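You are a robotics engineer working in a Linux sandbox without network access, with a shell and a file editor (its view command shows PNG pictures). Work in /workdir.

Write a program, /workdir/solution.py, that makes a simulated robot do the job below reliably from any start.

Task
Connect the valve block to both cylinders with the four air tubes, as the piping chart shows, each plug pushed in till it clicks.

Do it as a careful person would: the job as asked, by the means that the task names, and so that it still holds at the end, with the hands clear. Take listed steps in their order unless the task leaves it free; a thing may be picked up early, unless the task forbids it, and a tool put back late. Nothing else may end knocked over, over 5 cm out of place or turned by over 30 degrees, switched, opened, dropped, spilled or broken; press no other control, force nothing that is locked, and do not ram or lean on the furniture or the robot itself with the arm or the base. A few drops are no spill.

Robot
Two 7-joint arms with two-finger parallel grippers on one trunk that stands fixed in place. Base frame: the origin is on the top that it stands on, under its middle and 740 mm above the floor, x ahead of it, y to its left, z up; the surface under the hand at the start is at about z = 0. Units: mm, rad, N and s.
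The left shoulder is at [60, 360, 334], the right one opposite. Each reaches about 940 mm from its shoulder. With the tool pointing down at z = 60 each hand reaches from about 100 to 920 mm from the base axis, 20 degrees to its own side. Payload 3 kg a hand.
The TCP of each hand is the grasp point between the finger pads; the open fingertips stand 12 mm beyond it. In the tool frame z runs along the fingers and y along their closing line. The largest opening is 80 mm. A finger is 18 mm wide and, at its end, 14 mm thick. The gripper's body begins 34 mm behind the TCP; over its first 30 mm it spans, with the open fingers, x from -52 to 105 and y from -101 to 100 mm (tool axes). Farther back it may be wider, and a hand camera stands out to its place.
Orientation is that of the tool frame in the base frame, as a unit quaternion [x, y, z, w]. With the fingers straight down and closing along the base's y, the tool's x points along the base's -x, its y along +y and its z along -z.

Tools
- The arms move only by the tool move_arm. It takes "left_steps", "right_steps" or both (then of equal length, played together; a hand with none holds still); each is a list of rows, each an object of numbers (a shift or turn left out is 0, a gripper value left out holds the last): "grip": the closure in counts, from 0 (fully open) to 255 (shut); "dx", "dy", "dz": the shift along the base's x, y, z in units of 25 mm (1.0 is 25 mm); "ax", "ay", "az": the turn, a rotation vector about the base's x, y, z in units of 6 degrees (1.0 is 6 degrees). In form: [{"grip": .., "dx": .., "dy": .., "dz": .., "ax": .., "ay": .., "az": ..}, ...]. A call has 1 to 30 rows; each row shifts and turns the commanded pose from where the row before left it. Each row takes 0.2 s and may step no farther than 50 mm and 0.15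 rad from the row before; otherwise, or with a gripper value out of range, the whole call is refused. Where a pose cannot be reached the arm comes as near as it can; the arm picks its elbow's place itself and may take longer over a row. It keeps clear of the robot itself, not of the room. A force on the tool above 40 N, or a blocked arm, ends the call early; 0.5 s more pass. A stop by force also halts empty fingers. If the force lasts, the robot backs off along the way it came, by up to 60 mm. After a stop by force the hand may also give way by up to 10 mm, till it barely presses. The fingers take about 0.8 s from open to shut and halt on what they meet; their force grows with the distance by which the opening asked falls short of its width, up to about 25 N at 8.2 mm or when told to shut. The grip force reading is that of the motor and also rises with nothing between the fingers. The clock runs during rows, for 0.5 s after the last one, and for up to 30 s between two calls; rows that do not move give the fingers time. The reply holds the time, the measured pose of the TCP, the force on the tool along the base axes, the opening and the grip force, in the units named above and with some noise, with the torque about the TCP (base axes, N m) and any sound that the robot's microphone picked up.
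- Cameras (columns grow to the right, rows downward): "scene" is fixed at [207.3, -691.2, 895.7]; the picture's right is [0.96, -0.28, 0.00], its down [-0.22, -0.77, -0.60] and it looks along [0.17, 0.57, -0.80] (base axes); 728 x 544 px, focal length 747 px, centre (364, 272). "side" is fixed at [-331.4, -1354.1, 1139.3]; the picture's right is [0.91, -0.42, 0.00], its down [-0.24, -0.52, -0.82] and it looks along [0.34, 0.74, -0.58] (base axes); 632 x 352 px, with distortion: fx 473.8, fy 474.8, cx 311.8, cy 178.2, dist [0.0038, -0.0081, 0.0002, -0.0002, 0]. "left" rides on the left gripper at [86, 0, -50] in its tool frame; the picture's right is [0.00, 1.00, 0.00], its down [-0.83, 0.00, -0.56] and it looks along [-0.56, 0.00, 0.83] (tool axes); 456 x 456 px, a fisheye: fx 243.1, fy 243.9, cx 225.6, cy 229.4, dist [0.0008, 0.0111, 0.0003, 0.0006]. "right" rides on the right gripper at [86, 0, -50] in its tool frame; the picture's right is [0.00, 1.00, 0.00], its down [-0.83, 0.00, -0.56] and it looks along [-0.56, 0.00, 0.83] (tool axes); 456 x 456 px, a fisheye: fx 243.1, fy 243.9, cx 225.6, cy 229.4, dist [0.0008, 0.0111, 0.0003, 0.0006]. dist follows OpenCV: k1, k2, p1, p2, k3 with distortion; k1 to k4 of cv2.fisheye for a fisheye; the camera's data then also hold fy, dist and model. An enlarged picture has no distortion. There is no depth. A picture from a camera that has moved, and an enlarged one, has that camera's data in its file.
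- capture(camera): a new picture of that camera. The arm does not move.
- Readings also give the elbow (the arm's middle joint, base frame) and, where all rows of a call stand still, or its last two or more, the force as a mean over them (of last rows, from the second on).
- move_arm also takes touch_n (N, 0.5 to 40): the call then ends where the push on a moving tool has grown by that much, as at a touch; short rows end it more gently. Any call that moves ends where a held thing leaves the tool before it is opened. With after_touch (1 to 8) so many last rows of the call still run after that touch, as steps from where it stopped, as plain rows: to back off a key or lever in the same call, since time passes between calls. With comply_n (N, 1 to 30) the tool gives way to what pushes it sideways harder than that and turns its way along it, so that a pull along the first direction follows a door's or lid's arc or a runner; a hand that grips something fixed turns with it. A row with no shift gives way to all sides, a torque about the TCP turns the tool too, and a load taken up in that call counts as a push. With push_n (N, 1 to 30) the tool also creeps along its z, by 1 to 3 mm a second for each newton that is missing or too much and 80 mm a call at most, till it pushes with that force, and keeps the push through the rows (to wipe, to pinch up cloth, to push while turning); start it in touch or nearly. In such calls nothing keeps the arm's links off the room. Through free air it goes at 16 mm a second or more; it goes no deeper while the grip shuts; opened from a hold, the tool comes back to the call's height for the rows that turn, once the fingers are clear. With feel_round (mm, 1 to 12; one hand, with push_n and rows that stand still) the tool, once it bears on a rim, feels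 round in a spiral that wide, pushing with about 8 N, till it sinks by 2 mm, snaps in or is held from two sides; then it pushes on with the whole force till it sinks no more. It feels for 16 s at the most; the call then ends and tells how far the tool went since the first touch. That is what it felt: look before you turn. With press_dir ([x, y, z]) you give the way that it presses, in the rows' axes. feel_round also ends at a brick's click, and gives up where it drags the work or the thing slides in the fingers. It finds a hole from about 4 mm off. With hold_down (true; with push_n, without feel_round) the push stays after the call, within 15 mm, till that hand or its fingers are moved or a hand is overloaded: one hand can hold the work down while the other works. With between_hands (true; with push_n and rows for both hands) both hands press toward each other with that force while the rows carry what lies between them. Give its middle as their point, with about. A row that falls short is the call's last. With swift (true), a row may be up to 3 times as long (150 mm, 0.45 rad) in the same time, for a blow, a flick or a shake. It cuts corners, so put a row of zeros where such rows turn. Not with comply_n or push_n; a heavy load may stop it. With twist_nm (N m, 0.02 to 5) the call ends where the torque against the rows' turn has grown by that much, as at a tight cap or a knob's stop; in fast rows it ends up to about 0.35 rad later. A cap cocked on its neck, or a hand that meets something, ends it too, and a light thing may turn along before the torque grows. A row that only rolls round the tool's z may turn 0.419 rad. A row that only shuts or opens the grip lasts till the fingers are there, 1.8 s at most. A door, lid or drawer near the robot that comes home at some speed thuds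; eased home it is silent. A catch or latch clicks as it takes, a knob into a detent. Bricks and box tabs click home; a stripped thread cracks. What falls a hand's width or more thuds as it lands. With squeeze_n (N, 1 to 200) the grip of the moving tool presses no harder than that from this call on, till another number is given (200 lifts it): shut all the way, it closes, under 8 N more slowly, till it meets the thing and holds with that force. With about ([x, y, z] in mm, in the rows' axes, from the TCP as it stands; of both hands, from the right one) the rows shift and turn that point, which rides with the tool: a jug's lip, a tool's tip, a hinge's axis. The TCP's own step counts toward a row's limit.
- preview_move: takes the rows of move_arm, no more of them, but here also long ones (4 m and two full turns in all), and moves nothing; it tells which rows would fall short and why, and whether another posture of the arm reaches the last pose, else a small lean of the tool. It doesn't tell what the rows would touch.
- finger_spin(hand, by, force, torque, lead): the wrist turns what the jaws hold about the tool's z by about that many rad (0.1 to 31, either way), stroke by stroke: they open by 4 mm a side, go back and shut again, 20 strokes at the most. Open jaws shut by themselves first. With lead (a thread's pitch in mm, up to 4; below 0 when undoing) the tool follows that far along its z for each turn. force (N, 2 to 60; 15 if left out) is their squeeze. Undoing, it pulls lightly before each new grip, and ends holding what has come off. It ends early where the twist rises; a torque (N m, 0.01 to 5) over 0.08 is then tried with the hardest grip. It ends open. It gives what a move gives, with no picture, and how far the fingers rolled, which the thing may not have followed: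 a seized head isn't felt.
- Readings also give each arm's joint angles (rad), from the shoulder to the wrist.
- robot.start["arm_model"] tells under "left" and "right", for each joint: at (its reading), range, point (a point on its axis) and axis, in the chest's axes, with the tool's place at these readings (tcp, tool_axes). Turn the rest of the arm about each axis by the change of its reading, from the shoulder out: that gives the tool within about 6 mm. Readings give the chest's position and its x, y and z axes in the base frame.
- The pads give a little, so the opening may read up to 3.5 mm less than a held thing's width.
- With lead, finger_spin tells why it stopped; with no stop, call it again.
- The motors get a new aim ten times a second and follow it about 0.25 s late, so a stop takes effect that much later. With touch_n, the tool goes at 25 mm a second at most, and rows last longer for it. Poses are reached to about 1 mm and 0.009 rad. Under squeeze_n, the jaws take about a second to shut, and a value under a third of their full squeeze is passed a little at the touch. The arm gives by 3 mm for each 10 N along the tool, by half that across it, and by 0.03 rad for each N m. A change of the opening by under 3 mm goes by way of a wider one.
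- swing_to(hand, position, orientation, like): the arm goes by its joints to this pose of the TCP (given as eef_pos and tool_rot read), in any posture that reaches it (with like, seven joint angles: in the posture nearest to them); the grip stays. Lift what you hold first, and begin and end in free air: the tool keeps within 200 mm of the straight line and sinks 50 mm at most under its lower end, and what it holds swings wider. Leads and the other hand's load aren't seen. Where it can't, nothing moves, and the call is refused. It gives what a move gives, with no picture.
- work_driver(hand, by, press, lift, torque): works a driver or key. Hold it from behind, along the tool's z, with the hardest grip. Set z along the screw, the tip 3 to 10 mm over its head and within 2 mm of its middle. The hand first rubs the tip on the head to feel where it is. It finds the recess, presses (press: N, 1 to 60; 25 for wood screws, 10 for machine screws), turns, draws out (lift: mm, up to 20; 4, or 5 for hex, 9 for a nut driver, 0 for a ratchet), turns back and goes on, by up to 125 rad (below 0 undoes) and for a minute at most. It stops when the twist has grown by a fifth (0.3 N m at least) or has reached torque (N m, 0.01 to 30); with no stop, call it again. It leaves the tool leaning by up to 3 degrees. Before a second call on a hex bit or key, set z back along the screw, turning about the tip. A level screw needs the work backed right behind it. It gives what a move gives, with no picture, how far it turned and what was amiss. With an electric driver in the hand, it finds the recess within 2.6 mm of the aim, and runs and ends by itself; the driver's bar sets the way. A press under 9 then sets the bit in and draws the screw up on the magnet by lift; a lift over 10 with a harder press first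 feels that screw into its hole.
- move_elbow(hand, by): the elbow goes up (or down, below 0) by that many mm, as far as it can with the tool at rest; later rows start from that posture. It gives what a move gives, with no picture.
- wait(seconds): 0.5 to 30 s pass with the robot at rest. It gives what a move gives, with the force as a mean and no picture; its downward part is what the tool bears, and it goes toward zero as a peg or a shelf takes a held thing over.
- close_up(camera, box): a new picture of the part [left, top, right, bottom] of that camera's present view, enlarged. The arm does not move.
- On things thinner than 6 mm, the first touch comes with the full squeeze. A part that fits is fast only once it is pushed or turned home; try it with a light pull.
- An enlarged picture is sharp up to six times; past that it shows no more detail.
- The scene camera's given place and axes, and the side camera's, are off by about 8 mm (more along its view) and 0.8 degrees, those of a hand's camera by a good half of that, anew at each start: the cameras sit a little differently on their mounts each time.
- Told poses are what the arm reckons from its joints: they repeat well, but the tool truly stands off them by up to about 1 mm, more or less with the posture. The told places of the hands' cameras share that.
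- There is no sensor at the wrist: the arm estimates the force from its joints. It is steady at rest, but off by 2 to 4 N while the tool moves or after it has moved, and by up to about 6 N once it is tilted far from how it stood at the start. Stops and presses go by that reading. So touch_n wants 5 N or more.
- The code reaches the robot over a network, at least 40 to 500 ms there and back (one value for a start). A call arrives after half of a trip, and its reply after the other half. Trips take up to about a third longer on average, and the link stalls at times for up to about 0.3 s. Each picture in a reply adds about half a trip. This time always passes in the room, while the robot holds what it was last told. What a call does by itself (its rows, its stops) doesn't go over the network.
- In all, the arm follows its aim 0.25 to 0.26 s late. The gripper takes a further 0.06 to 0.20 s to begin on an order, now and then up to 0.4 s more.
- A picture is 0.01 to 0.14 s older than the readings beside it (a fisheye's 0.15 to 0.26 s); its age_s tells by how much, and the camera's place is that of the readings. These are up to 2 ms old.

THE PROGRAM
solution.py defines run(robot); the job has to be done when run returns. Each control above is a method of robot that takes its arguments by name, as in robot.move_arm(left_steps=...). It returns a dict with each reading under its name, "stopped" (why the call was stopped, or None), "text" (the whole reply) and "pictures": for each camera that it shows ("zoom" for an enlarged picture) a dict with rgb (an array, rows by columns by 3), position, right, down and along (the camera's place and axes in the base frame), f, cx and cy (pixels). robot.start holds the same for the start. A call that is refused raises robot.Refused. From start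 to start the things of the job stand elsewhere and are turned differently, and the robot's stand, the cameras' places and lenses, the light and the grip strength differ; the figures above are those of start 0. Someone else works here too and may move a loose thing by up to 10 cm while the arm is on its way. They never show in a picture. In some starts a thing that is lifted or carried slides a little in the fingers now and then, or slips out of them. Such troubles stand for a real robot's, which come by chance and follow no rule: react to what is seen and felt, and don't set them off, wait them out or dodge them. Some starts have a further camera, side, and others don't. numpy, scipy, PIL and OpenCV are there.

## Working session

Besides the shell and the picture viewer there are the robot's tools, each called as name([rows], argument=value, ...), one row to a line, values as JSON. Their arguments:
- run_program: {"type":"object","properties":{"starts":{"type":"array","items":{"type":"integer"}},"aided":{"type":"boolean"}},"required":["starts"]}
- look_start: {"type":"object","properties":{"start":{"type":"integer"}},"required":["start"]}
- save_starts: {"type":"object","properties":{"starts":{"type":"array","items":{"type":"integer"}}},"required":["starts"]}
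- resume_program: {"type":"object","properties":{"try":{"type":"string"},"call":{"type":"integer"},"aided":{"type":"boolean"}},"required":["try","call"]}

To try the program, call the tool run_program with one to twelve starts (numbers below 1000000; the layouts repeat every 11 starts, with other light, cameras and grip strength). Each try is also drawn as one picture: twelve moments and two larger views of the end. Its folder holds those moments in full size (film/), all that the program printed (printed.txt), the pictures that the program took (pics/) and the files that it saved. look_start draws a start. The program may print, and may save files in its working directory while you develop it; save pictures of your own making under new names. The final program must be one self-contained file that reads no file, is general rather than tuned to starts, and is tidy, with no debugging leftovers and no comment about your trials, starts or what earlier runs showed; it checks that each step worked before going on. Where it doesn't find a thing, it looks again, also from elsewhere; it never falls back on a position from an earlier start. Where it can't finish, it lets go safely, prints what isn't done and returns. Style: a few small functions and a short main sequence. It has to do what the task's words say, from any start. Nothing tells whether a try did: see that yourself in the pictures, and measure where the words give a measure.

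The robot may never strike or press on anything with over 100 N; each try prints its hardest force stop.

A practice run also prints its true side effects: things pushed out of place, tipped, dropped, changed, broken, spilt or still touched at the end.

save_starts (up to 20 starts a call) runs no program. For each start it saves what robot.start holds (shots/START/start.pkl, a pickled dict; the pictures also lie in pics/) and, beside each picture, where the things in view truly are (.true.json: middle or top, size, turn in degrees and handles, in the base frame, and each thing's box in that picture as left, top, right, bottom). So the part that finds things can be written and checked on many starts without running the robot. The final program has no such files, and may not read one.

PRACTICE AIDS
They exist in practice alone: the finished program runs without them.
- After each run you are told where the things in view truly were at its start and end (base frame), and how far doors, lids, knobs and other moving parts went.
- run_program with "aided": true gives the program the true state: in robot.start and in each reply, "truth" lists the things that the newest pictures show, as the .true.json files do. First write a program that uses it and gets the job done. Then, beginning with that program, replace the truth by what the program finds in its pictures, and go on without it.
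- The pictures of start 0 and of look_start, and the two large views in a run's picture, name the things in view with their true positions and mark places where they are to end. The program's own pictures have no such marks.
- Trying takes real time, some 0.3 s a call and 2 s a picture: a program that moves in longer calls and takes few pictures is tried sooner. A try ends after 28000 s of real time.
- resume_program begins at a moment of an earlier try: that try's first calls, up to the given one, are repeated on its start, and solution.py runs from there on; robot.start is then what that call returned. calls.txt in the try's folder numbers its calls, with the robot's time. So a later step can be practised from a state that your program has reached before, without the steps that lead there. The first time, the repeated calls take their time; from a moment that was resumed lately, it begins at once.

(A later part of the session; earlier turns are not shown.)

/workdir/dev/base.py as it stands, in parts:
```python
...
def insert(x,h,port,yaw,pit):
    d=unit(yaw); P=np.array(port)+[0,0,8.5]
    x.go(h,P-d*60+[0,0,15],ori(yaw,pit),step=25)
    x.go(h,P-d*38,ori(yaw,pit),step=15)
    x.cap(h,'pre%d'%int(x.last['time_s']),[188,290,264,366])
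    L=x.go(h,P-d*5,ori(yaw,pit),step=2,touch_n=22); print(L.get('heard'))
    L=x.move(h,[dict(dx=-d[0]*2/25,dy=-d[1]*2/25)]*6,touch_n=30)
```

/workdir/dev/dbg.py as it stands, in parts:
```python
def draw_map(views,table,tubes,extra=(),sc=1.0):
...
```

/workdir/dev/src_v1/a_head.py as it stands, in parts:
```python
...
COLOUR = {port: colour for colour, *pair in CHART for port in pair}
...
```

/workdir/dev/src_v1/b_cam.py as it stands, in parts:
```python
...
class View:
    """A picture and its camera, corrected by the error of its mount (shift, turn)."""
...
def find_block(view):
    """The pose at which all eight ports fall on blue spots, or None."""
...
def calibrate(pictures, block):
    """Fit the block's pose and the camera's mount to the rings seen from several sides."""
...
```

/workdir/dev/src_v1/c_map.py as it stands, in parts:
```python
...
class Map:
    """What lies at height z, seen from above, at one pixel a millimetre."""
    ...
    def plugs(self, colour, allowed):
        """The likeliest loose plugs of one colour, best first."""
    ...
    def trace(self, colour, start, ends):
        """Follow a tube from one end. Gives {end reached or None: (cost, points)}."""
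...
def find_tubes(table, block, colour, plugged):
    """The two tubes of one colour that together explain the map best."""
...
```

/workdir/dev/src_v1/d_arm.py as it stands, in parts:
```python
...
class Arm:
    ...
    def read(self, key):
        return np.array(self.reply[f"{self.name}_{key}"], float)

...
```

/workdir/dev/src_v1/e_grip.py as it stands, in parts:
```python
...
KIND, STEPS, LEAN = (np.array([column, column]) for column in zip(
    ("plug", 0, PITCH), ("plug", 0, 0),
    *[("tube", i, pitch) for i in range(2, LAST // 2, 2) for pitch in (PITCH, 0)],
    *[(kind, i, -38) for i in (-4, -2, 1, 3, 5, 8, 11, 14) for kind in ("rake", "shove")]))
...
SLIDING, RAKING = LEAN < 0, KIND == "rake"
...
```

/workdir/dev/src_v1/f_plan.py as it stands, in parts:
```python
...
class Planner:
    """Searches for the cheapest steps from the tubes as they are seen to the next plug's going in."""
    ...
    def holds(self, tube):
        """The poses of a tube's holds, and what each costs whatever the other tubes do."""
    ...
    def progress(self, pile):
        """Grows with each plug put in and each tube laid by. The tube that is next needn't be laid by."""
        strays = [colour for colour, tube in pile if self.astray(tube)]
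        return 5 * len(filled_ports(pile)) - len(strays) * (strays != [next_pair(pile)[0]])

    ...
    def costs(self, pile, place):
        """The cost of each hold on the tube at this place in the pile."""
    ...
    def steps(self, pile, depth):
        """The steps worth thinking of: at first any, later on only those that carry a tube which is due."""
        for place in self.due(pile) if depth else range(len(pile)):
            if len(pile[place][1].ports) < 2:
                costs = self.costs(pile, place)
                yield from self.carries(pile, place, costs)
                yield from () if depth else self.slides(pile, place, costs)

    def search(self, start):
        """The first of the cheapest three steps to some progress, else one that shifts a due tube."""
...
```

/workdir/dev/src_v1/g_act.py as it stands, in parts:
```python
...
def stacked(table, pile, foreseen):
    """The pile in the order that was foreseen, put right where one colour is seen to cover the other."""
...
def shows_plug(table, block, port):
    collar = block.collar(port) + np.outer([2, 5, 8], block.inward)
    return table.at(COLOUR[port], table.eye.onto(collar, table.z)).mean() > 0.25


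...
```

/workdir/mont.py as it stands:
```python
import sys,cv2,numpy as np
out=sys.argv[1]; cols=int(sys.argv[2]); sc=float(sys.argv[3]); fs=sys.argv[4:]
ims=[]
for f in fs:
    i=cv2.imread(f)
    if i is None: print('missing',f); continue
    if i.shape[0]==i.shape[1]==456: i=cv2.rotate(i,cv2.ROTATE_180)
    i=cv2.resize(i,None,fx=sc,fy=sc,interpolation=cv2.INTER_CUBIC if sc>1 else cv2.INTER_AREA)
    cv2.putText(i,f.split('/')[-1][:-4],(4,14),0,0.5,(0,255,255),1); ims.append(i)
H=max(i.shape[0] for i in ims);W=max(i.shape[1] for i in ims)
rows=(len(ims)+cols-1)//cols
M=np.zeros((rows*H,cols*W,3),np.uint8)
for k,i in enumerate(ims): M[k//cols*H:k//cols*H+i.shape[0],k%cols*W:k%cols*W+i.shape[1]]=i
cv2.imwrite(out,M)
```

resume_program(try="036_start30007", call=652)

```text
start 30007: the program ran to its end; ended at 1627 s after 63 calls; force stops 0; side effects: none; picture: runs/037_start30007/film.png
truly, at the start (base frame, mm): blue air tube middle [64.0, -13.0, 4.0]; blue tube plug middle [45.0, 194.0, 7.0], turned -85.0 degrees; blue tube plug middle [76.0, -219.0, 7.0], turned -65.0 degrees; black air tube middle [241.0, -119.0, 4.0]; black tube plug middle [274.0, 85.0, 7.0], turned -76.0 degrees; black tube plug middle [190.0, -319.0, 7.0], turned -103.0 degrees; blue air tube middle [155.0, 28.0, 4.0]; blue tube plug middle [94.0, 226.0, 7.0], turned -69.0 degrees; blue tube plug middle [206.0, -172.0, 7.0], turned -69.0 degrees; black air tube middle [219.0, -12.0, 6.0]; black tube plug middle [169.0, 188.0, 7.0], turned -97.0 degrees; black tube plug middle [302.0, -200.0, 7.0], turned 122.0 degrees; piping chart middle [537.0, 20.0, 133.0], turned -91.0 degrees; leaflet middle [529.0, -445.0, 133.0], turned -90.0 degrees; filter bowl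 middle [200.0, -450.0, 111.0], turned -90.0 degrees; baffle nut middle [200.0, -450.0, 106.0], turned -90.0 degrees
truly, at the end (base frame, mm): blue air tube middle [213.0, -71.0, 36.0]; blue tube plug middle [317.0, 20.0, 45.0], turned 91.0 degrees; blue tube plug middle [316.0, -164.0, 45.0], turned 83.0 degrees; black air tube middle [226.0, 28.0, 41.0]; black tube plug middle [316.0, 156.0, 45.0], turned -89.0 degrees; black tube plug middle [317.0, -100.0, 45.0], turned -91.0 degrees; blue air tube middle [210.0, 12.0, 42.0]; blue tube plug middle [317.0, 84.0, 45.0], turned -91.0 degrees; blue tube plug middle [317.0, -60.0, 45.0], turned 175.0 degrees; black air tube middle [218.0, -127.0, 35.0]; black tube plug middle [317.0, -20.0, 45.0], turned 91.0 degrees; black tube plug middle [317.0, -236.0, 45.0], turned 77.0 degrees
STOPPER OUT lower 0.6455072606380767 op 14.8 [ 297.7 -164.3   54.4    0.2   19.7]
   pull [ 297.7 -164.3   54.4] [ 0.1  0.1 -0.2] 
   pull [ 297.7 -164.3   54.3] [ 2.6 -0.7 -0.4] 
   pull [ 297.7 -164.2   54.3] [ 2.5 -0.9 -0.7] 
   pull [ 297.7 -164.1   54.3] [ 4.7 -1.9 -1. ] 
   pull [ 297.6 -164.1   54.3] [ 4.5 -1.4 -1.2] 
   pull [ 297.6 -164.2   54.3] [ 7.  -0.4 -1. ] 
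   pull [ 297.6 -164.    54.3] [ 8.2  0.5 -1.1] 
CLAMP IN lower 0.24550726063807815 op 13.0 [297.3 156.1  53.9   0.1  19.9]
   pull [297.3 156.1  54. ] [-0.2  0.   0.1] 
   pull [297.3 156.1  53.9] [3.  1.  0.4] 
   pull [297.3 156.1  53.9] [2.8 0.9 0.4] 
   pull [297.3 156.1  54. ] [4.9 1.5 0.2] 
   pull [297.3 156.1  54. ] [4.7 1.5 0.3] 
   pull [297.2 156.   54. ] [6.6 2.  0. ] 
   pull [297.2 156.   54. ] [6.5 1.6 0. ] 
   pull [297.1 155.9  54.1] [ 8.5  1.6 -0.1] 
1B lower -0.4544927393619176 op 14.4 [298.6 -19.8  53.2  -0.1  20. ]
   pull [298.6 -19.8  53.2] [ 2.7 -0.5 -0.3] 
   pull [298.5 -19.8  53.2] [ 2.8 -0.5 -0.1] 
   pull [298.5 -19.8  53.2] [ 5.6 -0.8 -0.2] 
   pull [298.5 -19.8  53.2] [ 7.  -1.9 -1. ] 
   pull [298.5 -19.8  53.2] [ 7.2 -2.  -0.9] 
   pull [298.1 -19.7  53.4] [ 8.7 -2.3 -1.1]
```

```bash
cd /workdir && cp dev/final_v1.py solution.py && md5sum solution.py
```

```text
d4dc3d09ede15583d5c318b1927fc82c  solution.py
```

```bash
cd /workdir && cat > dev/t_calls.py <<'EOF'
"""Per move: the durations of the calls between two surveys."""
import sys
def moves(run):
    C=[(float(l.split()[1]),l.split()[3]) for l in open('runs/%s/calls.txt'%run)]
    out=[];cur=[];i=1
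    while i<len(C):
        if [c[1] for c in C[i:i+3]]==['close_up']*3: out.append((C[i][0],cur)); cur=[]; i+=3; continue
        cur.append((C[i][1],C[i][0]-C[i-1][0])); i+=1
    return out
if __name__=='__main__':
    for run in sys.argv[1:]:
        print('==',run)
        for t,cur in moves(run)[1:]:
            print('%6.0f'%t,' '.join({'swing_to':'SW','close_up':'[aim]','move_elbow':'EL'}.get(n,'%.1f'%d) for n,d in cur))
EOF
python dev/t_calls.py 033_start20012; grep -n "carry failed\|take failed\|FAILED" runs/033_start20012/log.txt | cut -c1-120
```

```text
== 033_start20012
   113 13.9 3.4 SW 0.1 4.0 SW 1.2 [aim] 1.6 2.6 1.1 6.6 6.5 3.6 1.3 2.6 1.1 1.8 3.1 SW
   148 9.9 6.0 0.9 1.6 2.5 2.5 3.0 1.8 5.3 SW
   197 10.5 4.5 1.0 [aim] 1.6 2.8 0.9 6.6 6.5 3.0 1.3 2.6 1.1 2.0 3.1 SW
   231 13.8 3.4 SW 0.1 2.6 1.6 1.5 2.6 3.1 1.8 1.7 SW
   255 9.7 2.3 0.8 1.5 2.6 2.5 1.8 1.7 SW
   287 12.6 3.3 SW 0.0 2.6 1.1 1.6 2.5 2.6 1.7 2.0 SW
   338 6.7 4.3 SW 1.0 [aim] 1.6 2.6 1.1 6.6 6.5 3.3 1.4 2.6 0.9 1.9 3.2 SW
   398 12.1 3.3 SW 0.0 4.0 SW 1.0 [aim] 1.7 2.5 1.0 6.5 6.6 3.7 1.4 2.5 1.0 1.7 3.0 SW
   421 8.8 2.1 1.0 1.5 2.6 2.5 1.8 1.6 SW
   485 12.1 3.3 SW 0.1 4.6 SW 1.3 [aim] 1.7 2.6 0.9 6.6 6.6 3.9 1.5 2.8 1.1 2.3 1.7 2.8 SW
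   544 12.9 3.4 SW 0.1 3.6 SW 0.9 [aim] 1.6 2.5 1.0 6.6 6.5 2.6 1.3 2.6 0.9 1.8 3.1 SW
   608 9.1 3.5 SW 1.0 [aim] 1.7 2.5 1.0 6.5 6.7 3.2 1.1 2.6 0.9 4.4 1.3 2.4 1.1 2.6 2.6 1.4 1.5 2.8 SW
   632 8.4 2.2 0.9 1.5 2.6 1.8 1.6 1.7 1.5 SW
   694 10.8 3.4 SW 0.1 4.2 SW 1.0 [aim] 1.6 2.6 1.1 5.0 1.1 2.6 0.9 4.4 1.3 2.6 1.1 2.3 2.4 1.4 1.4 0.8 SW
   768 10.9 3.3 SW 0.0 5.9 SW 1.1 [aim] 1.8 2.5 1.0 6.5 6.6 4.1 1.2 2.5 1.0 4.3 1.6 2.1 1.2 2.3 1.8 1.4 1.5 2.4 SW
   832 10.9 3.4 SW 0.1 5.4 SW 1.3 [aim] 1.6 2.6 0.9 5.2 1.2 2.5 1.0 4.5 1.1 2.4 1.1 2.5 2.3 1.3 1.1 0.8 0.7 SW
   872 9.0 3.4 SW 0.0 4.2 SW 1.2 [aim] 1.6 2.6 0.9 3.9 1.1 3.4 SW
   946 10.8 3.4 SW 0.1 4.1 SW 1.2 [aim] 1.6 2.6 1.1 6.6 6.5 3.6 1.1 2.6 1.2 4.4 1.1 2.4 1.1 2.5 2.4 1.3 1.6 1.8 SW
  1006 9.6 3.4 SW 0.0 4.9 SW 1.2 [aim] 1.6 2.6 0.9 6.6 1.3 1.2 2.5 1.0 4.3 1.4 2.2 1.1 2.4 2.4 1.4 1.5 2.2 SW
  1055 5.3 6.2 1.0 [aim] 1.6 2.6 1.1 6.6 6.5 3.0 1.3 2.6 1.1 2.2 3.1 SW
  1123 8.1 4.9 SW 1.0 [aim] 1.7 2.5 0.9 6.6 6.6 3.3 1.2 2.5 1.0 4.3 1.6 2.4 1.1 2.8 2.2 1.4 1.6 1.9 SW
  1184 8.7 3.4 SW 0.1 4.8 SW 1.2 [aim] 1.6 2.6 0.9 6.4 1.5 2.6 0.9 4.3 1.9 2.4 1.1 2.5 2.3 1.3 1.8 1.7 SW
52: 862.6      carry failed op 0.0 [ 168.1 -142.   191.9  -96.9   20.1]
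53: 862.6      FAILED [ 168.1 -142.   191.9  -96.9   20.1] 0.0
```

```bash
cd /workdir && cat > dev/t_slips.py <<'EOF'
import sys,os,glob; sys.path.insert(0,'dev')
from t_calls import moves
for run in sorted(os.path.basename(p) for p in glob.glob('runs/%s_*'%sys.argv[1])):
    M=moves(run)[1:]; odd=[]
    for t,cur in M:
        names=[n for n,_ in cur]
        if 'close_up' not in names: continue
        d=[x for n,x in cur[names.index('close_up')+1:-1]]
        grips=[i for i in range(1,len(d)-2) if 0.8<d[i]<1.45 and 2.2<d[i-1]<3.3]
        if len(grips)<2 or len(d)<9: odd.append('      %5.0f '%t+' '.join('%.1f'%x for x in d))
    lg='runs/%s/log.txt'%run
    print(run,'surveys',len(M)+1,'cut short',len(odd),('| log: '+', '.join(l.split()[0]+' '+l.split()[1] for l in open(lg) if 'failed' in l)) if os.path.exists(lg) else '')
    print('\n'.join(odd)) if odd else None
EOF
python dev/t_slips.py 033; python dev/t_slips.py 036
```

```text
033_start20000 surveys 16 cut short 3 | log: 734.3 carry
        117 1.8 2.7 1.2 6.7 6.7 6.7 1.5 2.7 1.7 2.3 3.5
        175 1.9 2.7 1.3 6.7 6.8 4.3 1.5 2.7 1.6 2.1 3.3
        744 1.8 2.7 1.3 2.1 1.7 3.5
033_start20001 surveys 29 cut short 0 | log: 
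033_start20002 surveys 17 cut short 1 | log: 
        278 1.6 2.5 1.0 6.5 6.6 3.7 1.4 2.5 1.9 2.0 3.1
033_start20003 surveys 18 cut short 1 | log: 
        496 1.9 2.7 1.1 6.8 6.7 3.1 1.6 2.7 1.7 2.4 3.5
033_start20004 surveys 20 cut short 9 | log: 519.6 carry, 1007.4 carry
        140 2.3 2.9 1.6 7.0 7.0 3.4 1.8 2.9 1.4 2.4 3.6
        200 2.4 3.1 1.5 7.1 7.0 2.2 1.8 2.8 1.3 2.3 3.4
        319 2.3 2.9 1.4 7.2 7.1 2.5 1.8 3.0 1.9 2.2 3.6
        532 2.4 3.0 1.3 2.5 2.2 4.0
        794 2.3 3.0 1.6 7.0 7.0 4.0 1.5 3.1 1.4 4.8 1.8 2.7 1.6 2.9 2.6 1.9 2.0 2.3
        969 2.3 3.0 1.4 7.0 7.0 3.2 1.8 3.0 2.1 2.3 3.1
       1019 2.3 2.9 1.4 2.7 2.0 4.2
       1078 2.2 3.0 1.5 7.0 7.0 5.7 1.8 3.0 1.9 2.5 3.6
       1139 2.2 3.0 1.5 7.0 7.0 4.6 1.8 2.9 2.0 2.6 3.6
033_start20005 surveys 16 cut short 3 | log: 
        259 2.0 2.9 1.5 6.9 6.9 3.2 1.7 2.9 1.3 2.3 3.4
        332 2.2 2.8 1.5 6.9 6.9 3.5 1.4 2.9 1.3 4.6 2.2 2.5 1.5 2.6 2.7 1.6 1.9 2.5
        398 2.1 2.8 1.5 5.3 1.4 2.9 1.3 4.6 1.9 2.6 1.5 2.8 2.6 1.6 3.6 2.1
033_start20006 surveys 21 cut short 3 | log: 870.7 carry, 901.8 carry, 933.0 carry
        880 1.7 2.5 0.9 2.5 1.5 3.4
        911 1.6 2.6 0.9 2.8 1.3 3.4
        943 1.6 2.3 1.0 2.0 1.5 3.4
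033_start20007 surveys 20 cut short 1 | log: 82.4 take
         92 1.7 2.6 0.9 1.3 1.8 3.1
033_start20008 surveys 15 cut short 1 | log: 
        188 2.0 2.8 1.3 6.8 6.8 5.0 1.6 2.3 1.6 1.2 2.4 3.6
033_start20009 surveys 17 cut short 2 | log: 
        119 1.7 2.6 1.0 6.6 6.6 4.6 1.4 2.7 1.5 1.0 2.2 3.6
        222 1.8 2.6 1.0 6.6 6.6 3.9 1.4 2.6 1.5 2.2 3.4
033_start20010 surveys 18 cut short 4 | log: 212.8 take, 505.6 carry
        223 1.7 2.6 1.1 1.3 1.8 3.4
        331 1.7 2.7 1.0 6.6 6.6 3.4 1.4 2.6 1.5 1.9 3.0
        515 1.7 2.6 1.1 2.2 1.6 3.2
        827 1.7 2.7 1.0 6.6 6.6 4.0 1.4 2.6 1.6 2.0 3.2
033_start20012 surveys 23 cut short 1 | log: 862.6 carry
        872 1.6 2.6 0.9 3.9 1.1 3.4
036_start30000 surveys 35 cut short 12 
        207 1.8 2.7 1.1 6.8 6.7 2.7 1.5 2.7 1.7 1.3 1.9 3.2
        305 1.9 2.7 1.4 2.1 3.4
        337 1.8 2.7 1.6 2.1 3.3
        369 1.9 2.6 1.4 2.2 3.3
        398 1.8 2.7 1.4 2.1 3.3
        430 1.8 2.7 1.5 2.1 3.5
        464 1.9 2.6 1.4 2.1 3.4
        496 1.9 2.6 1.2 2.1 3.4
        528 1.8 2.7 1.4 2.2 3.3
        554 1.9 2.5 1.6 2.1 3.6
        588 1.8 2.9 1.5 2.1 3.6
        906 1.8 2.8 1.1 6.7 6.7 1.6 1.5 2.7 1.6 2.0 3.3
036_start30001 surveys 19 cut short 6 
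        138 2.3 3.0 1.4 7.0 7.0 5.3 1.8 3.0 1.6 2.6 3.8
        197 2.2 3.0 1.6 7.1 7.0 3.3 2.3 3.0 1.4 2.4 3.6
        380 2.2 3.0 1.6 6.9 7.0 2.8 1.8 3.0 1.8 2.2 3.8
        631 2.2 3.0 1.4 6.9 7.0 4.0 1.8 2.9 1.5 2.5 3.8
        910 2.2 3.0 1.5 7.0 7.0 3.8 1.8 2.9 1.4 2.4 3.6
       1202 2.3 2.9 1.5 7.0 1.2 1.6 2.9 1.5 4.7 1.8 2.9 1.6 3.0 2.7 1.9 2.0 2.2
036_start30002 surveys 18 cut short 2 
        248 1.8 2.7 1.5 6.7 6.7 3.9 1.2 1.9 1.7 6.3 1.1 2.1 3.5
        390 1.6 2.5
036_start30003 surveys 19 cut short 3 
        176 2.0 2.7 1.1 6.8 6.8 2.4 1.5 2.7 1.6 2.0 3.1
        884 1.9 2.7 1.4 6.7 6.7 3.4 1.5 2.7 1.7 2.1 3.1
        950 1.9 2.7 1.1 6.8 6.7 5.3 1.6 2.7 1.6 2.3 3.6
036_start30004 surveys 15 cut short 2 
        371 1.9 2.8 1.2 2.4 1.6 3.3
        722 1.9 2.8 1.3 6.8 6.8 3.9 1.6 2.7 1.7 2.1 3.4
036_start30005 surveys 23 cut short 2 
        514 2.0 2.8 1.2 3.2 1.8 3.6
        988 1.2 1.4 6.8 4.8 1.3 4.2 1.4 2.8 1.2 2.9 3.9
036_start30006 surveys 17 cut short 5 
        109 1.7 2.6 1.3 6.6 6.8 3.2 1.5 2.1 1.4 1.1 2.0 3.0
        322 1.7 2.7 1.2 6.6 6.7 4.6 1.5 2.6 1.5 2.3 3.2
        484 1.8 2.5 1.3 2.1 3.6
        515 1.8 2.0 1.3 2.0 3.7
        548 1.8 2.5 1.4 2.1 3.6
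036_start30007 surveys 33 cut short 9 
        236 1.9 2.7 1.3 6.8 6.7 4.7 1.6 2.6 1.6 1.1 2.3 4.0
        606 2.0 2.8 1.1 3.1 1.5 2.7 1.7 2.6 3.7
        730 1.9 2.6 1.6 2.1 3.4
        946 1.9 2.8 1.1 2.5 1.7 3.5
       1002 1.8 2.8 1.1 6.7 6.8 4.7 1.5 2.8 1.7 2.4 3.5
       1121 1.9 2.7 1.2 6.7 6.7 6.2 1.5 2.8 1.7 2.4 3.5
       1194 1.8 2.8 1.1 3.5 1.4 2.7 2.1 2.6 4.0
       1396 1.9 2.7 1.2 2.3 1.7 3.6
       1428 2.0 2.7 1.3 2.3 1.7 3.5
036_start30008 surveys 30 cut short 3 
        805 1.9 2.6 0.9 3.6 1.3 2.7 1.9 2.6 3.8
        903 1.7 2.5 1.0 3.4 1.0 2.5 1.5 2.2 3.3
       1105 1.6 2.6 1.0 1.2 2.2 3.2
036_start30009 surveys 17 cut short 2 
        141 1.7 2.6 0.9 6.6 6.6 4.2 1.4 2.6 1.5 2.1 3.2
        202 1.7 2.6 0.9 6.6 6.6 3.6 1.4 2.6 1.5 1.9 3.0
036_start30010 surveys 19 cut short 2 
        281 1.9 2.8 1.2 6.9 6.7 5.6 1.6 2.5 1.5 1.2 2.4 3.6
        567 2.0 2.8 1.2 6.8 6.8 4.8 1.6 2.8 1.6 2.0 3.0
036_start30015 surveys 14 cut short 2 
         98 1.7 2.5 1.2 6.6 6.6 3.0 1.7 2.6 1.5 2.2 3.2
        183 1.7 2.6 1.0 6.6 6.6 3.6 1.4 2.5 1.5 2.2 3.2
```

```bash
cd /workdir && python dev/t_calls.py 036_start30000 | sed -n 5,22p; ls runs/036_start30000/pics | grep json | tr '\n' ' ' | cut -c1-1500; cat runs/036_start30000/pics/$(ls runs/036_start30000/pics | grep zoom.json | sed -n 8p)
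```

```text
   240 11.5 3.5 SW 0.2 2.5 1.6 1.7 2.7 2.5 2.2 1.9 SW
   265 6.8 2.5 0.9 1.8 2.7 1.3 2.7 1.9 2.0 SW
   305 9.3 3.5 SW 0.3 0.2 1.1 3.9 SW 1.4 [aim] 1.9 2.7 1.4 2.1 3.4 SW
   337 7.1 3.9 SW 0.9 [aim] 1.8 2.7 1.6 2.1 3.3 SW
   369 6.6 3.9 SW 0.9 [aim] 1.9 2.6 1.4 2.2 3.3 SW
   398 7.4 3.9 SW 0.9 [aim] 1.8 2.7 1.4 2.1 3.3 SW
   430 6.6 4.2 SW 1.0 [aim] 1.8 2.7 1.5 2.1 3.5 SW
   464 7.9 0.2 1.2 4.0 SW 0.9 [aim] 1.9 2.6 1.4 2.1 3.4 SW
   496 7.5 4.0 SW 1.0 [aim] 1.9 2.6 1.2 2.1 3.4 SW
   528 7.7 3.9 SW 0.9 [aim] 1.8 2.7 1.4 2.2 3.3 SW
   554 7.4 4.1 0.9 [aim] 1.9 2.5 1.6 2.1 3.6 SW
   588 6.8 0.2 1.3 4.1 SW 0.9 [aim] 1.8 2.9 1.5 2.1 3.6 SW
   614 9.1 2.3 1.3 1.7 2.8 2.3 1.9 2.1 SW
   669 8.1 3.7 SW 1.3 [aim] 1.8 2.7 1.2 6.7 6.8 2.7 1.5 2.8 1.1 2.1 3.3 SW
   696 10.2 2.5 1.3 1.7 2.8 2.5 1.9 2.0 SW
   750 7.1 4.1 SW 1.1 [aim] 1.9 2.7 1.2 6.7 6.7 1.9 1.5 2.8 1.1 2.3 3.3 SW
   784 12.4 3.5 SW 0.2 2.4 0.9 1.7 2.7 3.3 2.0 1.9 SW
   850 13.5 3.5 SW 0.2 4.1 SW 1.4 [aim] 2.2 2.7 1.1 6.9 6.7 3.2 1.5 2.7 1.2 1.9 3.1 SW
000_left.json 000_right.json 000_scene.json 000_side.json 008_right.json 010_right.json 013_right.json 015_right.json 018_right.json 028_left.json 031_left.json 033_left.json 035_left.json 038_left.json 042_zoom.json 044_zoom.json 045_zoom.json 055_zoom.json 073_zoom.json 074_zoom.json 075_zoom.json 090_zoom.json 091_zoom.json 092_zoom.json 097_zoom.json 114_zoom.json 115_zoom.json 116_zoom.json 131_zoom.json 132_zoom.json 133_zoom.json 146_zoom.json 147_zoom.json 148_zoom.json 159_zoom.json 167_zoom.json 168_zoom.json 169_zoom.json 175_zoom.json 183_zoom.json 184_zoom.json 185_zoom.json 191_zoom.json 198_zoom.json 199_zoom.json 200_zoom.json 206_zoom.json 214_zoom.json 215_zoom.json 216_zoom.json 221_zoom.json 229_zoom.json 230_zoom.json 231_zoom.json 239_zoom.json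 246_zoom.json 247_zoom.json 248_zoom.json 254_zoom.json 261_zoom.json 262_zoom.json 263_zoom.json 269_zoom.json 276_zoom.json 277_zoom.json 278_zoom.json 283_zoom.json 290_zoom.json 291_zoom.json 292_zoom.json 300_zoom.json 307_zoom.json 308_zoom.json 309_zoom.json 320_zoom.json 321_zoom.json 322_zoom.json 328_zoom.json 342_zoom.json 343_zoom.json 344_zoom.json 354_zoom.json 355_zoom.json 356_zoom.json 362_zoom.json 376_zoom.json 377_zoom.json 378_zoom.json 391_zoom.json 392_zoom.json 393_zoom.json 402_zoom.json 416_zoom.json 417_zoom.json 418_zoom.json 423_zoom.json 437_zoom.json 438_zoom.json 439_zoom.json 447_zoom.json 461_zoom.json 462_zoom.json 463_zoom.json 468_zoom.json 489_zoom.json 490_zoom.json 491_zoom.
{"position": [139.8, -0.3, 391.6], "right": [0.0003, 1.0, 0.0013], "down": [0.9436, -0.0007, 0.331], "along": [0.331, 0.0011, -0.9436], "f": 349.3, "cx": 456.7, "cy": 359.9, "age_s": 0.184}
```

```bash
cd /workdir && cat > dev/t_replay.py <<'EOF'
"""Re-run the perception on the saved pictures of a final-build try: python dev/t_replay.py RUN [first last]"""
import sys,glob,json,os,pickle
SRC=os.environ.get('SRC','src')
exec(''.join(open(f).read() for f in sorted(glob.glob(SRC+'/*.py')))); exec(open('dev/dbg.py').read())
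np.set_printoptions(precision=1,suppress=True,linewidth=200)
def load(f):
    p=json.load(open(f)); p['rgb']=cv2.imread(f[:-4]+'png')[...,::-1].copy(); return p
def calib(run):
    out={}
    for side in ('right','left'):
        pics=[load(f) for f in sorted(glob.glob('runs/%s/pics/*_%s.json'%(run,side)))[1:6]]
        out[side]=calibrate(pics,find_block(View(pics[0])))
    return out
def shots(run):
    Z=sorted(glob.glob('runs/%s/pics/*_zoom.json'%run),key=lambda f:int(os.path.basename(f).split('_')[0])); out=[]; i=0
    while i<len(Z):
        if json.load(open(Z[i]))['position'][2]>380: out.append([Z[i:i+3],None]); i+=3
        else: out[-1][1]=Z[i]; i+=1
    return out
EOF
cat dev/dbg.py; cat runs/036_start30000/pics/008_right.json; for n in 159 175 191 206 221 239 254 269 283 300; do cat runs/036_start30000/pics/${n}_zoom.json; echo; done; python mont.py v/aims.png 5 0.45 $(for n in 159 175 191 206 221 239 254 269 283 300; do echo runs/036_start30000/pics/${n}_zoom.png; done)
```

```text
def draw_map(views,table,tubes,extra=(),sc=1.0):
    G=table.points; im=np.zeros(G.shape,np.float32); best=np.zeros(G.shape[:2])
    for v in views:
        rgb,ins=v.sample(G); m=ins>best; im[m]=rgb[m]; best[m]=ins[m]
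    im=np.ascontiguousarray(np.clip(im*(150/max(60,np.median(im[best>0].mean(-1))))**0.7,0,255).astype(np.uint8)[::-1,::-1,::-1])
    H,W=im.shape[:2]
    if sc!=1: im=cv2.resize(im,None,fx=sc,fy=sc,interpolation=cv2.INTER_CUBIC)
    def px(p):
        q=np.asarray(p,float)[...,:2]-table.low
        return np.round(np.stack([(W-0.5-q[...,1])*sc-0.5,(H-0.5-q[...,0])*sc-0.5],-1)).astype(np.int32)
    cols=[(0,255,255),(0,255,0),(255,0,255),(0,0,255)]
    for k,t in enumerate(tubes):
        cv2.polylines(im,[px(table.eye.onto(t.points,table.z))],False,cols[k%4],1)
        for e in t.ends:
            if e:
                r=table.eye.onto(e.rear,table.z)
                u,n=heading(e.yaw),heading(e.yaw+90)
                cv2.polylines(im,[px(np.array([r-9*n,r+9*n,r+9*n+32*u,r+48*u,r-9*n+32*u]))],True,cols[k%4],1)
                cv2.putText(im,'%.2f'%e.score,tuple(int(a) for a in px(r)+[0,-12]),0,0.4,cols[k%4],1)
    for poly in extra: cv2.polylines(im,[px(np.array(poly))],False,(255,255,255),1)
    return im
{"position": [140.1, -0.7, 392.6], "right": [0.0002, 1.0, 0.0023], "down": [0.9441, -0.001, 0.3296], "along": [0.3296, 0.0022, -0.9441], "f": 243.1, "cx": 225.6, "cy": 229.4, "fy": 243.9, "dist": [0.0008, 0.0111, 0.0003, 0.0006], "model": "fisheye", "age_s": 0.18}{"position": [140.5, 52.4, 148.3], "right": [-0.9995, 0.0323, 0.0011], "down": [0.0196, 0.5812, 0.8136], "along": [0.0256, 0.8132, -0.5815], "f": 444.4, "cx": 221.5, "cy": 365.4, "age_s": 0.192}
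{"position": [148.1, 31.9, 181.8], "right": [-0.9997, -0.0252, 0.0019], "down": [-0.0197, 0.8273, 0.5613], "along": [-0.0157, 0.5611, -0.8276], "f": 444.4, "cx": 221.5, "cy": 365.4, "age_s": 0.182}
{"position": [139.2, 86.8, 149.3], "right": [-0.9971, 0.0755, 0.0028], "down": [0.0468, 0.5872, 0.8081], "along": [0.0594, 0.8058, -0.5891], "f": 444.4, "cx": 221.5, "cy": 365.4, "age_s": 0.182}
{"position": [144.8, 49.7, 181.6], "right": [-1.0, 0.0048, -0.0018], "down": [0.0029, 0.826, 0.5636], "along": [0.0041, 0.5636, -0.826], "f": 444.4, "cx": 221.5, "cy": 365.4, "age_s": 0.17}
{"position": [144.9, 70.1, 148.9], "right": [-1.0, 0.0027, -0.0008], "down": [0.0009, 0.5826, 0.8128], "along": [0.0026, 0.8128, -0.5826], "f": 444.4, "cx": 221.5, "cy": 365.4, "age_s": 0.191}
{"position": [151.4, 16.8, 181.1], "right": [-0.9979, -0.0654, 0.0027], "down": [-0.0525, 0.825, 0.5627], "along": [-0.039, 0.5614, -0.8266], "f": 444.4, "cx": 221.5, "cy": 365.4, "age_s": 0.166}
{"position": [146.1, 63.2, 180.9], "right": [-0.9999, -0.0149, 0.0042], "down": [-0.01, 0.8268, 0.5623], "along": [-0.0119, 0.5622, -0.8268], "f": 444.4, "cx": 221.5, "cy": 365.4, "age_s": 0.182}
{"position": [142.0, 82.2, 181.0], "right": [-0.9995, 0.0318, 0.0014], "down": [0.0271, 0.8262, 0.5627], "along": [0.0167, 0.5624, -0.8266], "f": 444.4, "cx": 221.5, "cy": 365.4, "age_s": 0.194}
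{"position": [157.9, 1.4, 181.0], "right": [-0.9906, -0.1369, -0.0014], "down": [-0.1144, 0.8222, 0.5576], "along": [-0.0753, 0.5525, -0.8301], "f": 444.4, "cx": 221.5, "cy": 365.4, "age_s": 0.183}
{"position": [146.6, 37.5, 148.8], "right": [-0.9998, -0.0189, 0.0029], "down": [-0.0088, 0.587, 0.8096], "along": [-0.0171, 0.8094, -0.587], "f": 444.4, "cx": 221.5, "cy": 365.4, "age_s": 0.184}
```

View /workdir/v/aims.png

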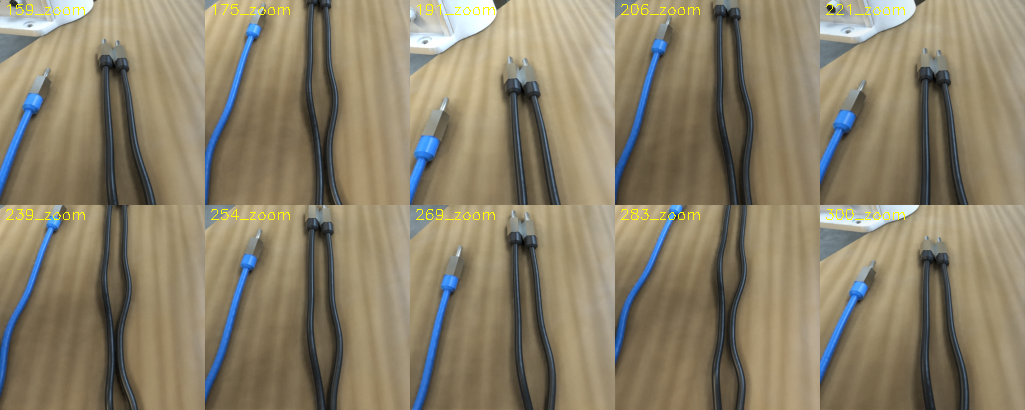

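```bash
cd /workdir && cat > /tmp/b.py <<'EOF'
exec(open('dev/t_replay.py').read())
run=sys.argv[1]; idx=list(map(int,sys.argv[2].split(','))); TOP=int(sys.argv[3]); cl=set(sys.argv[4].split(',')) if len(sys.argv)>4 else set()
cal=calib(run); S=shots(run); ims=[]
for n in idx:
    files,aimf=S[n]; pics=[load(f) for f in files]
    best=None
    side=os.environ.get('SIDE','right'); block,mount=cal[side]
    views=[View(p,mount) for p in pics]
    table=Map(views,block,6,(-60,-500),(block.middle[0]+30,380))
    filled={p for p in cl if shows_plug(table,block,p)}
    pile=stacked(table,[(c,t) for c in ('blue','black') for t in find_tubes(table,block,c,[p for p in sorted(filled) if COLOUR[p]==c])],())
    print('#',n,os.path.basename(files[0]),' | '.join(c+' '+' '.join('-' if not e else e.port or '(%d,%d,%d)'%(*e.rear[:2],e.yaw) for e in t.ends) for c,t in pile))
    P=Planner(table,block,[])
    for s in sorted(P.steps(pile,0),key=lambda s:s.cost)[:TOP]:
        a=s.pile[s.place if SLIDING[s.hold] else -1][1]; g=P.holds(pile[s.place][1])[0][s.hold]
        print('   %.1f'%s.cost,s.place,KIND[s.hold],STEPS[s.hold],g.round(),'own %.1f all %.1f'%(P.holds(pile[s.place][1])[1][s.hold],P.costs(pile,s.place)[s.hold]),[e and (e.port or e.rear[:2].round().astype(int).tolist()) for e in a.ends],P.progress(s.pile)-P.progress(pile))
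    s=P.search(pile); print('   best',s and (round(s.cost,1),s.place,KIND[s.hold],STEPS[s.hold],P.holds(pile[s.place][1])[0][s.hold].round()))
    ims.append(draw_map(views,table,[t for _,t in pile]))
    pickle.dump(([(c,[e and (e.rear,e.yaw,e.port) for e in t.ends],t.points) for c,t in pile],block.pose),open('/tmp/pile_%s_%d.pkl'%(run,n),'wb'))
cv2.imwrite('v/rep.png',np.vstack(ims))
EOF
python /tmp/b.py 036_start30000 4,5,6 10
```

```text
# 4 131_zoom.json blue (36,-212,-98) (84,152,82) | blue (281,-427,-70) (131,-90,120) | black (141,-163,-91) (145,202,85) | black (137,384,-115) -
   1.3 0 shove 5 [ 70. 115.  16.   2. -38.] own 0.0 all 0.0 [[36, -215], [121, 157]] 0
   1.4 0 shove 8 [ 68.  91.  16.   2. -38.] own 0.0 all 0.0 [[36, -215], [121, 157]] 0
   1.5 2 shove 8 [128. 140.  16.   2. -38.] own 0.0 all 0.0 [[142, -165], [182, 206]] -1
   1.5 2 shove 8 [128. 140.  16.   2. -38.] own 0.0 all 0.0 [[142, -165], [209, 207]] -1
   1.5 2 shove 5 [130. 164.  16.   2. -38.] own 0.2 all 0.2 [[142, -165], [182, 206]] -1
   1.5 2 shove 5 [130. 164.  16.   2. -38.] own 0.2 all 0.2 [[142, -165], [207, 207]] -1
   1.6 0 shove 3 [ 72. 131.  16.   2. -38.] own 0.2 all 0.2 [[36, -215], [121, 157]] 0
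   1.7 2 shove 3 [131. 180.  16.   2. -38.] own 0.4 all 0.4 [[142, -165], [206, 207]] -1
   1.7 2 shove 11 [127. 116.  16.   2. -38.] own 0.0 all 0.0 [[142, -165], [178, 206]] -1
   1.7 2 shove 11 [127. 116.  16.   2. -38.] own 0.0 all 0.0 [[142, -165], [207, 207]] -1
   best (np.float64(2.1), 1, np.str_('shove'), np.int64(1), array([113., -98.,  16.,  -2., -38.]))
# 5 146_zoom.json blue (84,152,81) (37,-213,-97) | blue (289,-436,-81) (159,-96,133) | black (190,-166,-73) (148,201,88) | black (138,385,-115) -
   1.3 0 shove 5 [ 71. 113.  16.   2. -38.] own 0.0 all 0.0 [[122, 155], [37, -216]] 0
   1.3 1 shove -4 [118. -73.  16.  -2. -38.] own 0.0 all 0.0 [[290, -440], [195, -98]] 0
   1.3 1 shove -2 [123. -84.  16.  -2. -38.] own 0.0 all 0.0 [[290, -440], [195, -98]] 0
   1.3 2 shove -4 [ 179. -197.   16.   -2.  -38.] own 0.0 all 0.0 [[222, -168], [146, 202]] 0
   1.3 2 shove -2 [ 177. -181.   16.   -2.  -38.] own 0.0 all 0.0 [[222, -168], [146, 202]] 0
   1.3 2 shove 5 [137. 161.  16.   2. -38.] own 0.0 all 0.0 [[191, -168], [184, 204]] 0
   1.3 2 shove 5 [137. 161.  16.   2. -38.] own 0.0 all 0.0 [[191, -168], [202, 204]] 0
   1.4 0 shove 8 [ 70.  89.  16.   2. -38.] own 0.0 all 0.0 [[123, 155], [37, -216]] 0
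   1.4 2 shove 8 [137. 137.  16.   2. -38.] own 0.0 all 0.0 [[191, -168], [184, 204]] 0
   1.4 2 shove 8 [137. 137.  16.   2. -38.] own 0.0 all 0.0 [[191, -168], [202, 204]] 0
   best (np.float64(2.1), 2, np.str_('tube'), np.int64(8), array([145., 137.,  16.,  90.,  20.]))
# 6 167_zoom.json blue (84,151,81) (38,-215,-97) | blue (288,-429,-79) (160,-98,134) | black (147,197,88) (191,-166,-73) | black (136,387,-113) -
   1.3 0 shove 5 [ 71. 112.  16.   2. -38.] own 0.0 all 0.0 [[122, 155], [38, -217]] 0
   1.3 1 shove -4 [119. -74.  16.  -2. -38.] own 0.0 all 0.0 [[290, -433], [196, -100]] 0
   1.3 1 shove -2 [124. -86.  16.  -2. -38.] own 0.0 all 0.0 [[290, -433], [196, -100]] 0
   1.3 2 shove 5 [137. 158.  16.   2. -38.] own 0.0 all 0.0 [[186, 201], [193, -170]] 0
   1.3 2 shove 5 [137. 158.  16.   2. -38.] own 0.0 all 0.0 [[204, 202], [193, -170]] 0
   1.3 2 shove -4 [ 181. -197.   16.   -2.  -38.] own 0.0 all 0.0 [[148, 199], [224, -171]] 0
   1.3 2 shove -2 [ 178. -182.   16.   -2.  -38.] own 0.0 all 0.0 [[148, 199], [223, -171]] 0
   1.4 0 shove 8 [ 68.  88.  16.   2. -38.] own 0.0 all 0.0 [[122, 155], [38, -217]] 0
   1.4 2 shove 8 [137. 134.  16.   2. -38.] own 0.0 all 0.0 [[185, 201], [193, -170]] 0
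   1.4 2 shove 8 [137. 134.  16.   2. -38.] own 0.0 all 0.0 [[203, 202], [193, -170]] 0
   best (np.float64(2.0), 2, np.str_('tube'), np.int64(6), array([145., 151.,  16.,  89.,  20.]))
```

View /workdir/v/rep.png

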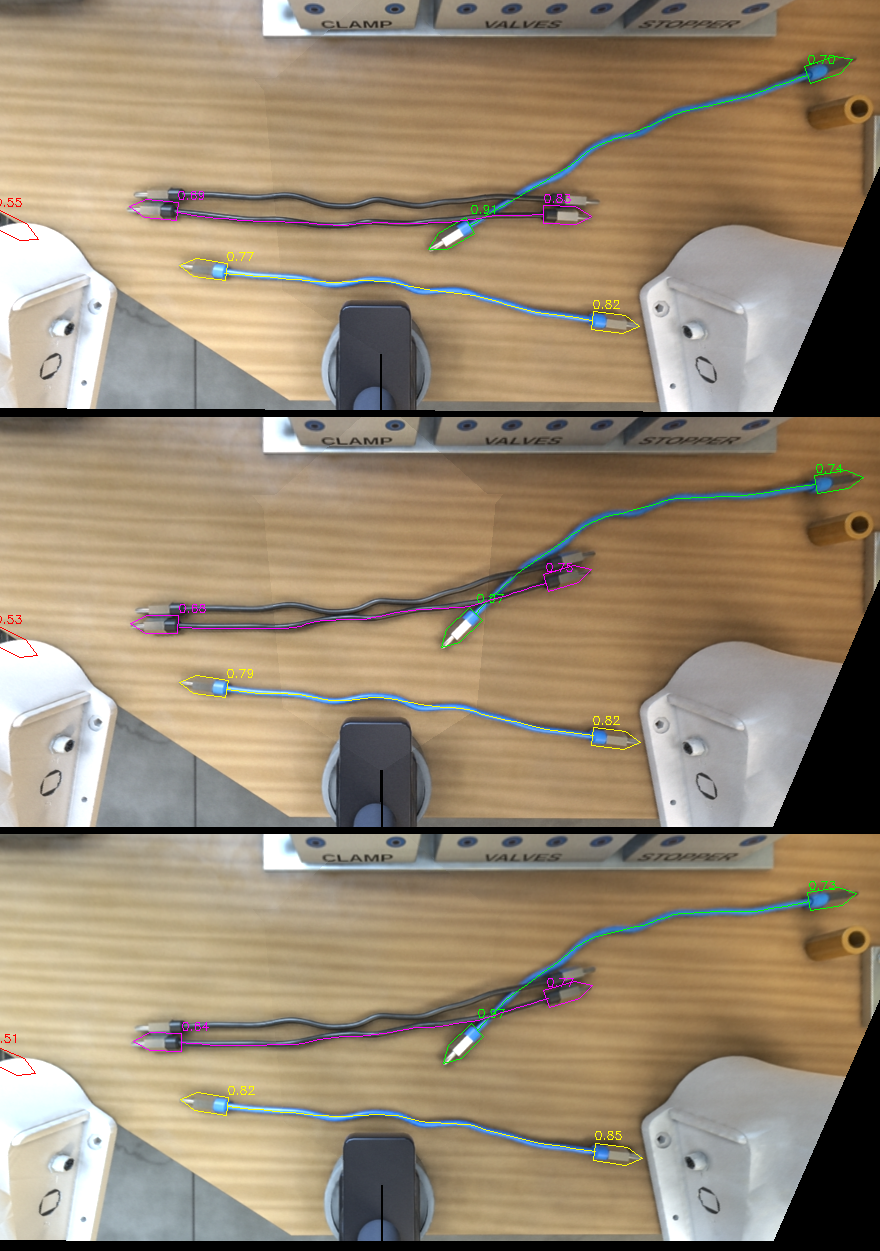

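```bash
cd /workdir && cat > /tmp/c.py <<'EOF'
exec(open('dev/t_replay.py').read())
run=sys.argv[1]; n=int(sys.argv[2]); colour=sys.argv[3]
cal=calib(run); S=shots(run)
block,mount=cal[os.environ.get('SIDE','right')]; views=[View(load(f),mount) for f in S[n][0]]
table=Map(views,block,6,(-60,-500),(block.middle[0]+30,380))
T=find_tubes(table,block,colour,[])
bulky = cv2.morphologyEx(table.layers["filled"] * table.open, cv2.MORPH_OPEN, np.ones((31, 31)))
ends=table.plugs(colour, table.open & (bulky < 0.7))
f=lambda e: '-' if not e else '(%d,%d,%d s%.2f)'%(*e.rear[:2],e.yaw,e.score)
for e in ends:
    print(f(e),*['%s:%.0f'%(f(b),c) for b,(c,p) in sorted(table.trace(colour,e,ends).items(),key=lambda kv:kv[1][0])[:3]])
L=table.layers
ims=[np.dstack([L[k][::-1,::-1]]*3)[100:330]*255 for k in (colour,'filled')]
ims.insert(0,draw_map(views,table,T)[100:330])
cv2.imwrite('v/rep.png',cv2.resize(np.vstack(ims).astype(np.uint8)[:,:700],None,fx=1.7,fy=1.7))
EOF
python /tmp/c.py 036_start30000 5 black
```

```text
(190,-166,-73 s0.75) -:16 (148,201,88 s0.68):16 (153,56,-75 s0.60):615
(148,201,88 s0.68) -:17 (190,-166,-73 s0.75):17 (208,-166,-75 s0.58):19
(162,-22,-69 s0.60) -:73 (138,385,-115 s0.53):273 (148,201,88 s0.68):542
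(208,-166,-75 s0.58) -:15 (148,201,88 s0.68):16 (153,56,-75 s0.60):563
(138,385,-115 s0.53) -:3
(199,-178,-17 s0.50) -:26 (148,201,88 s0.68):30 (153,56,-75 s0.60):434
(153,56,-75 s0.60) -:85 (138,385,-115 s0.53):237
(156,17,84 s0.50) -:50 (199,-178,-17 s0.50):908 (208,-166,-75 s0.58):971
(201,-147,103 s0.51) -:80
(182,-137,103 s0.52) -:68
```

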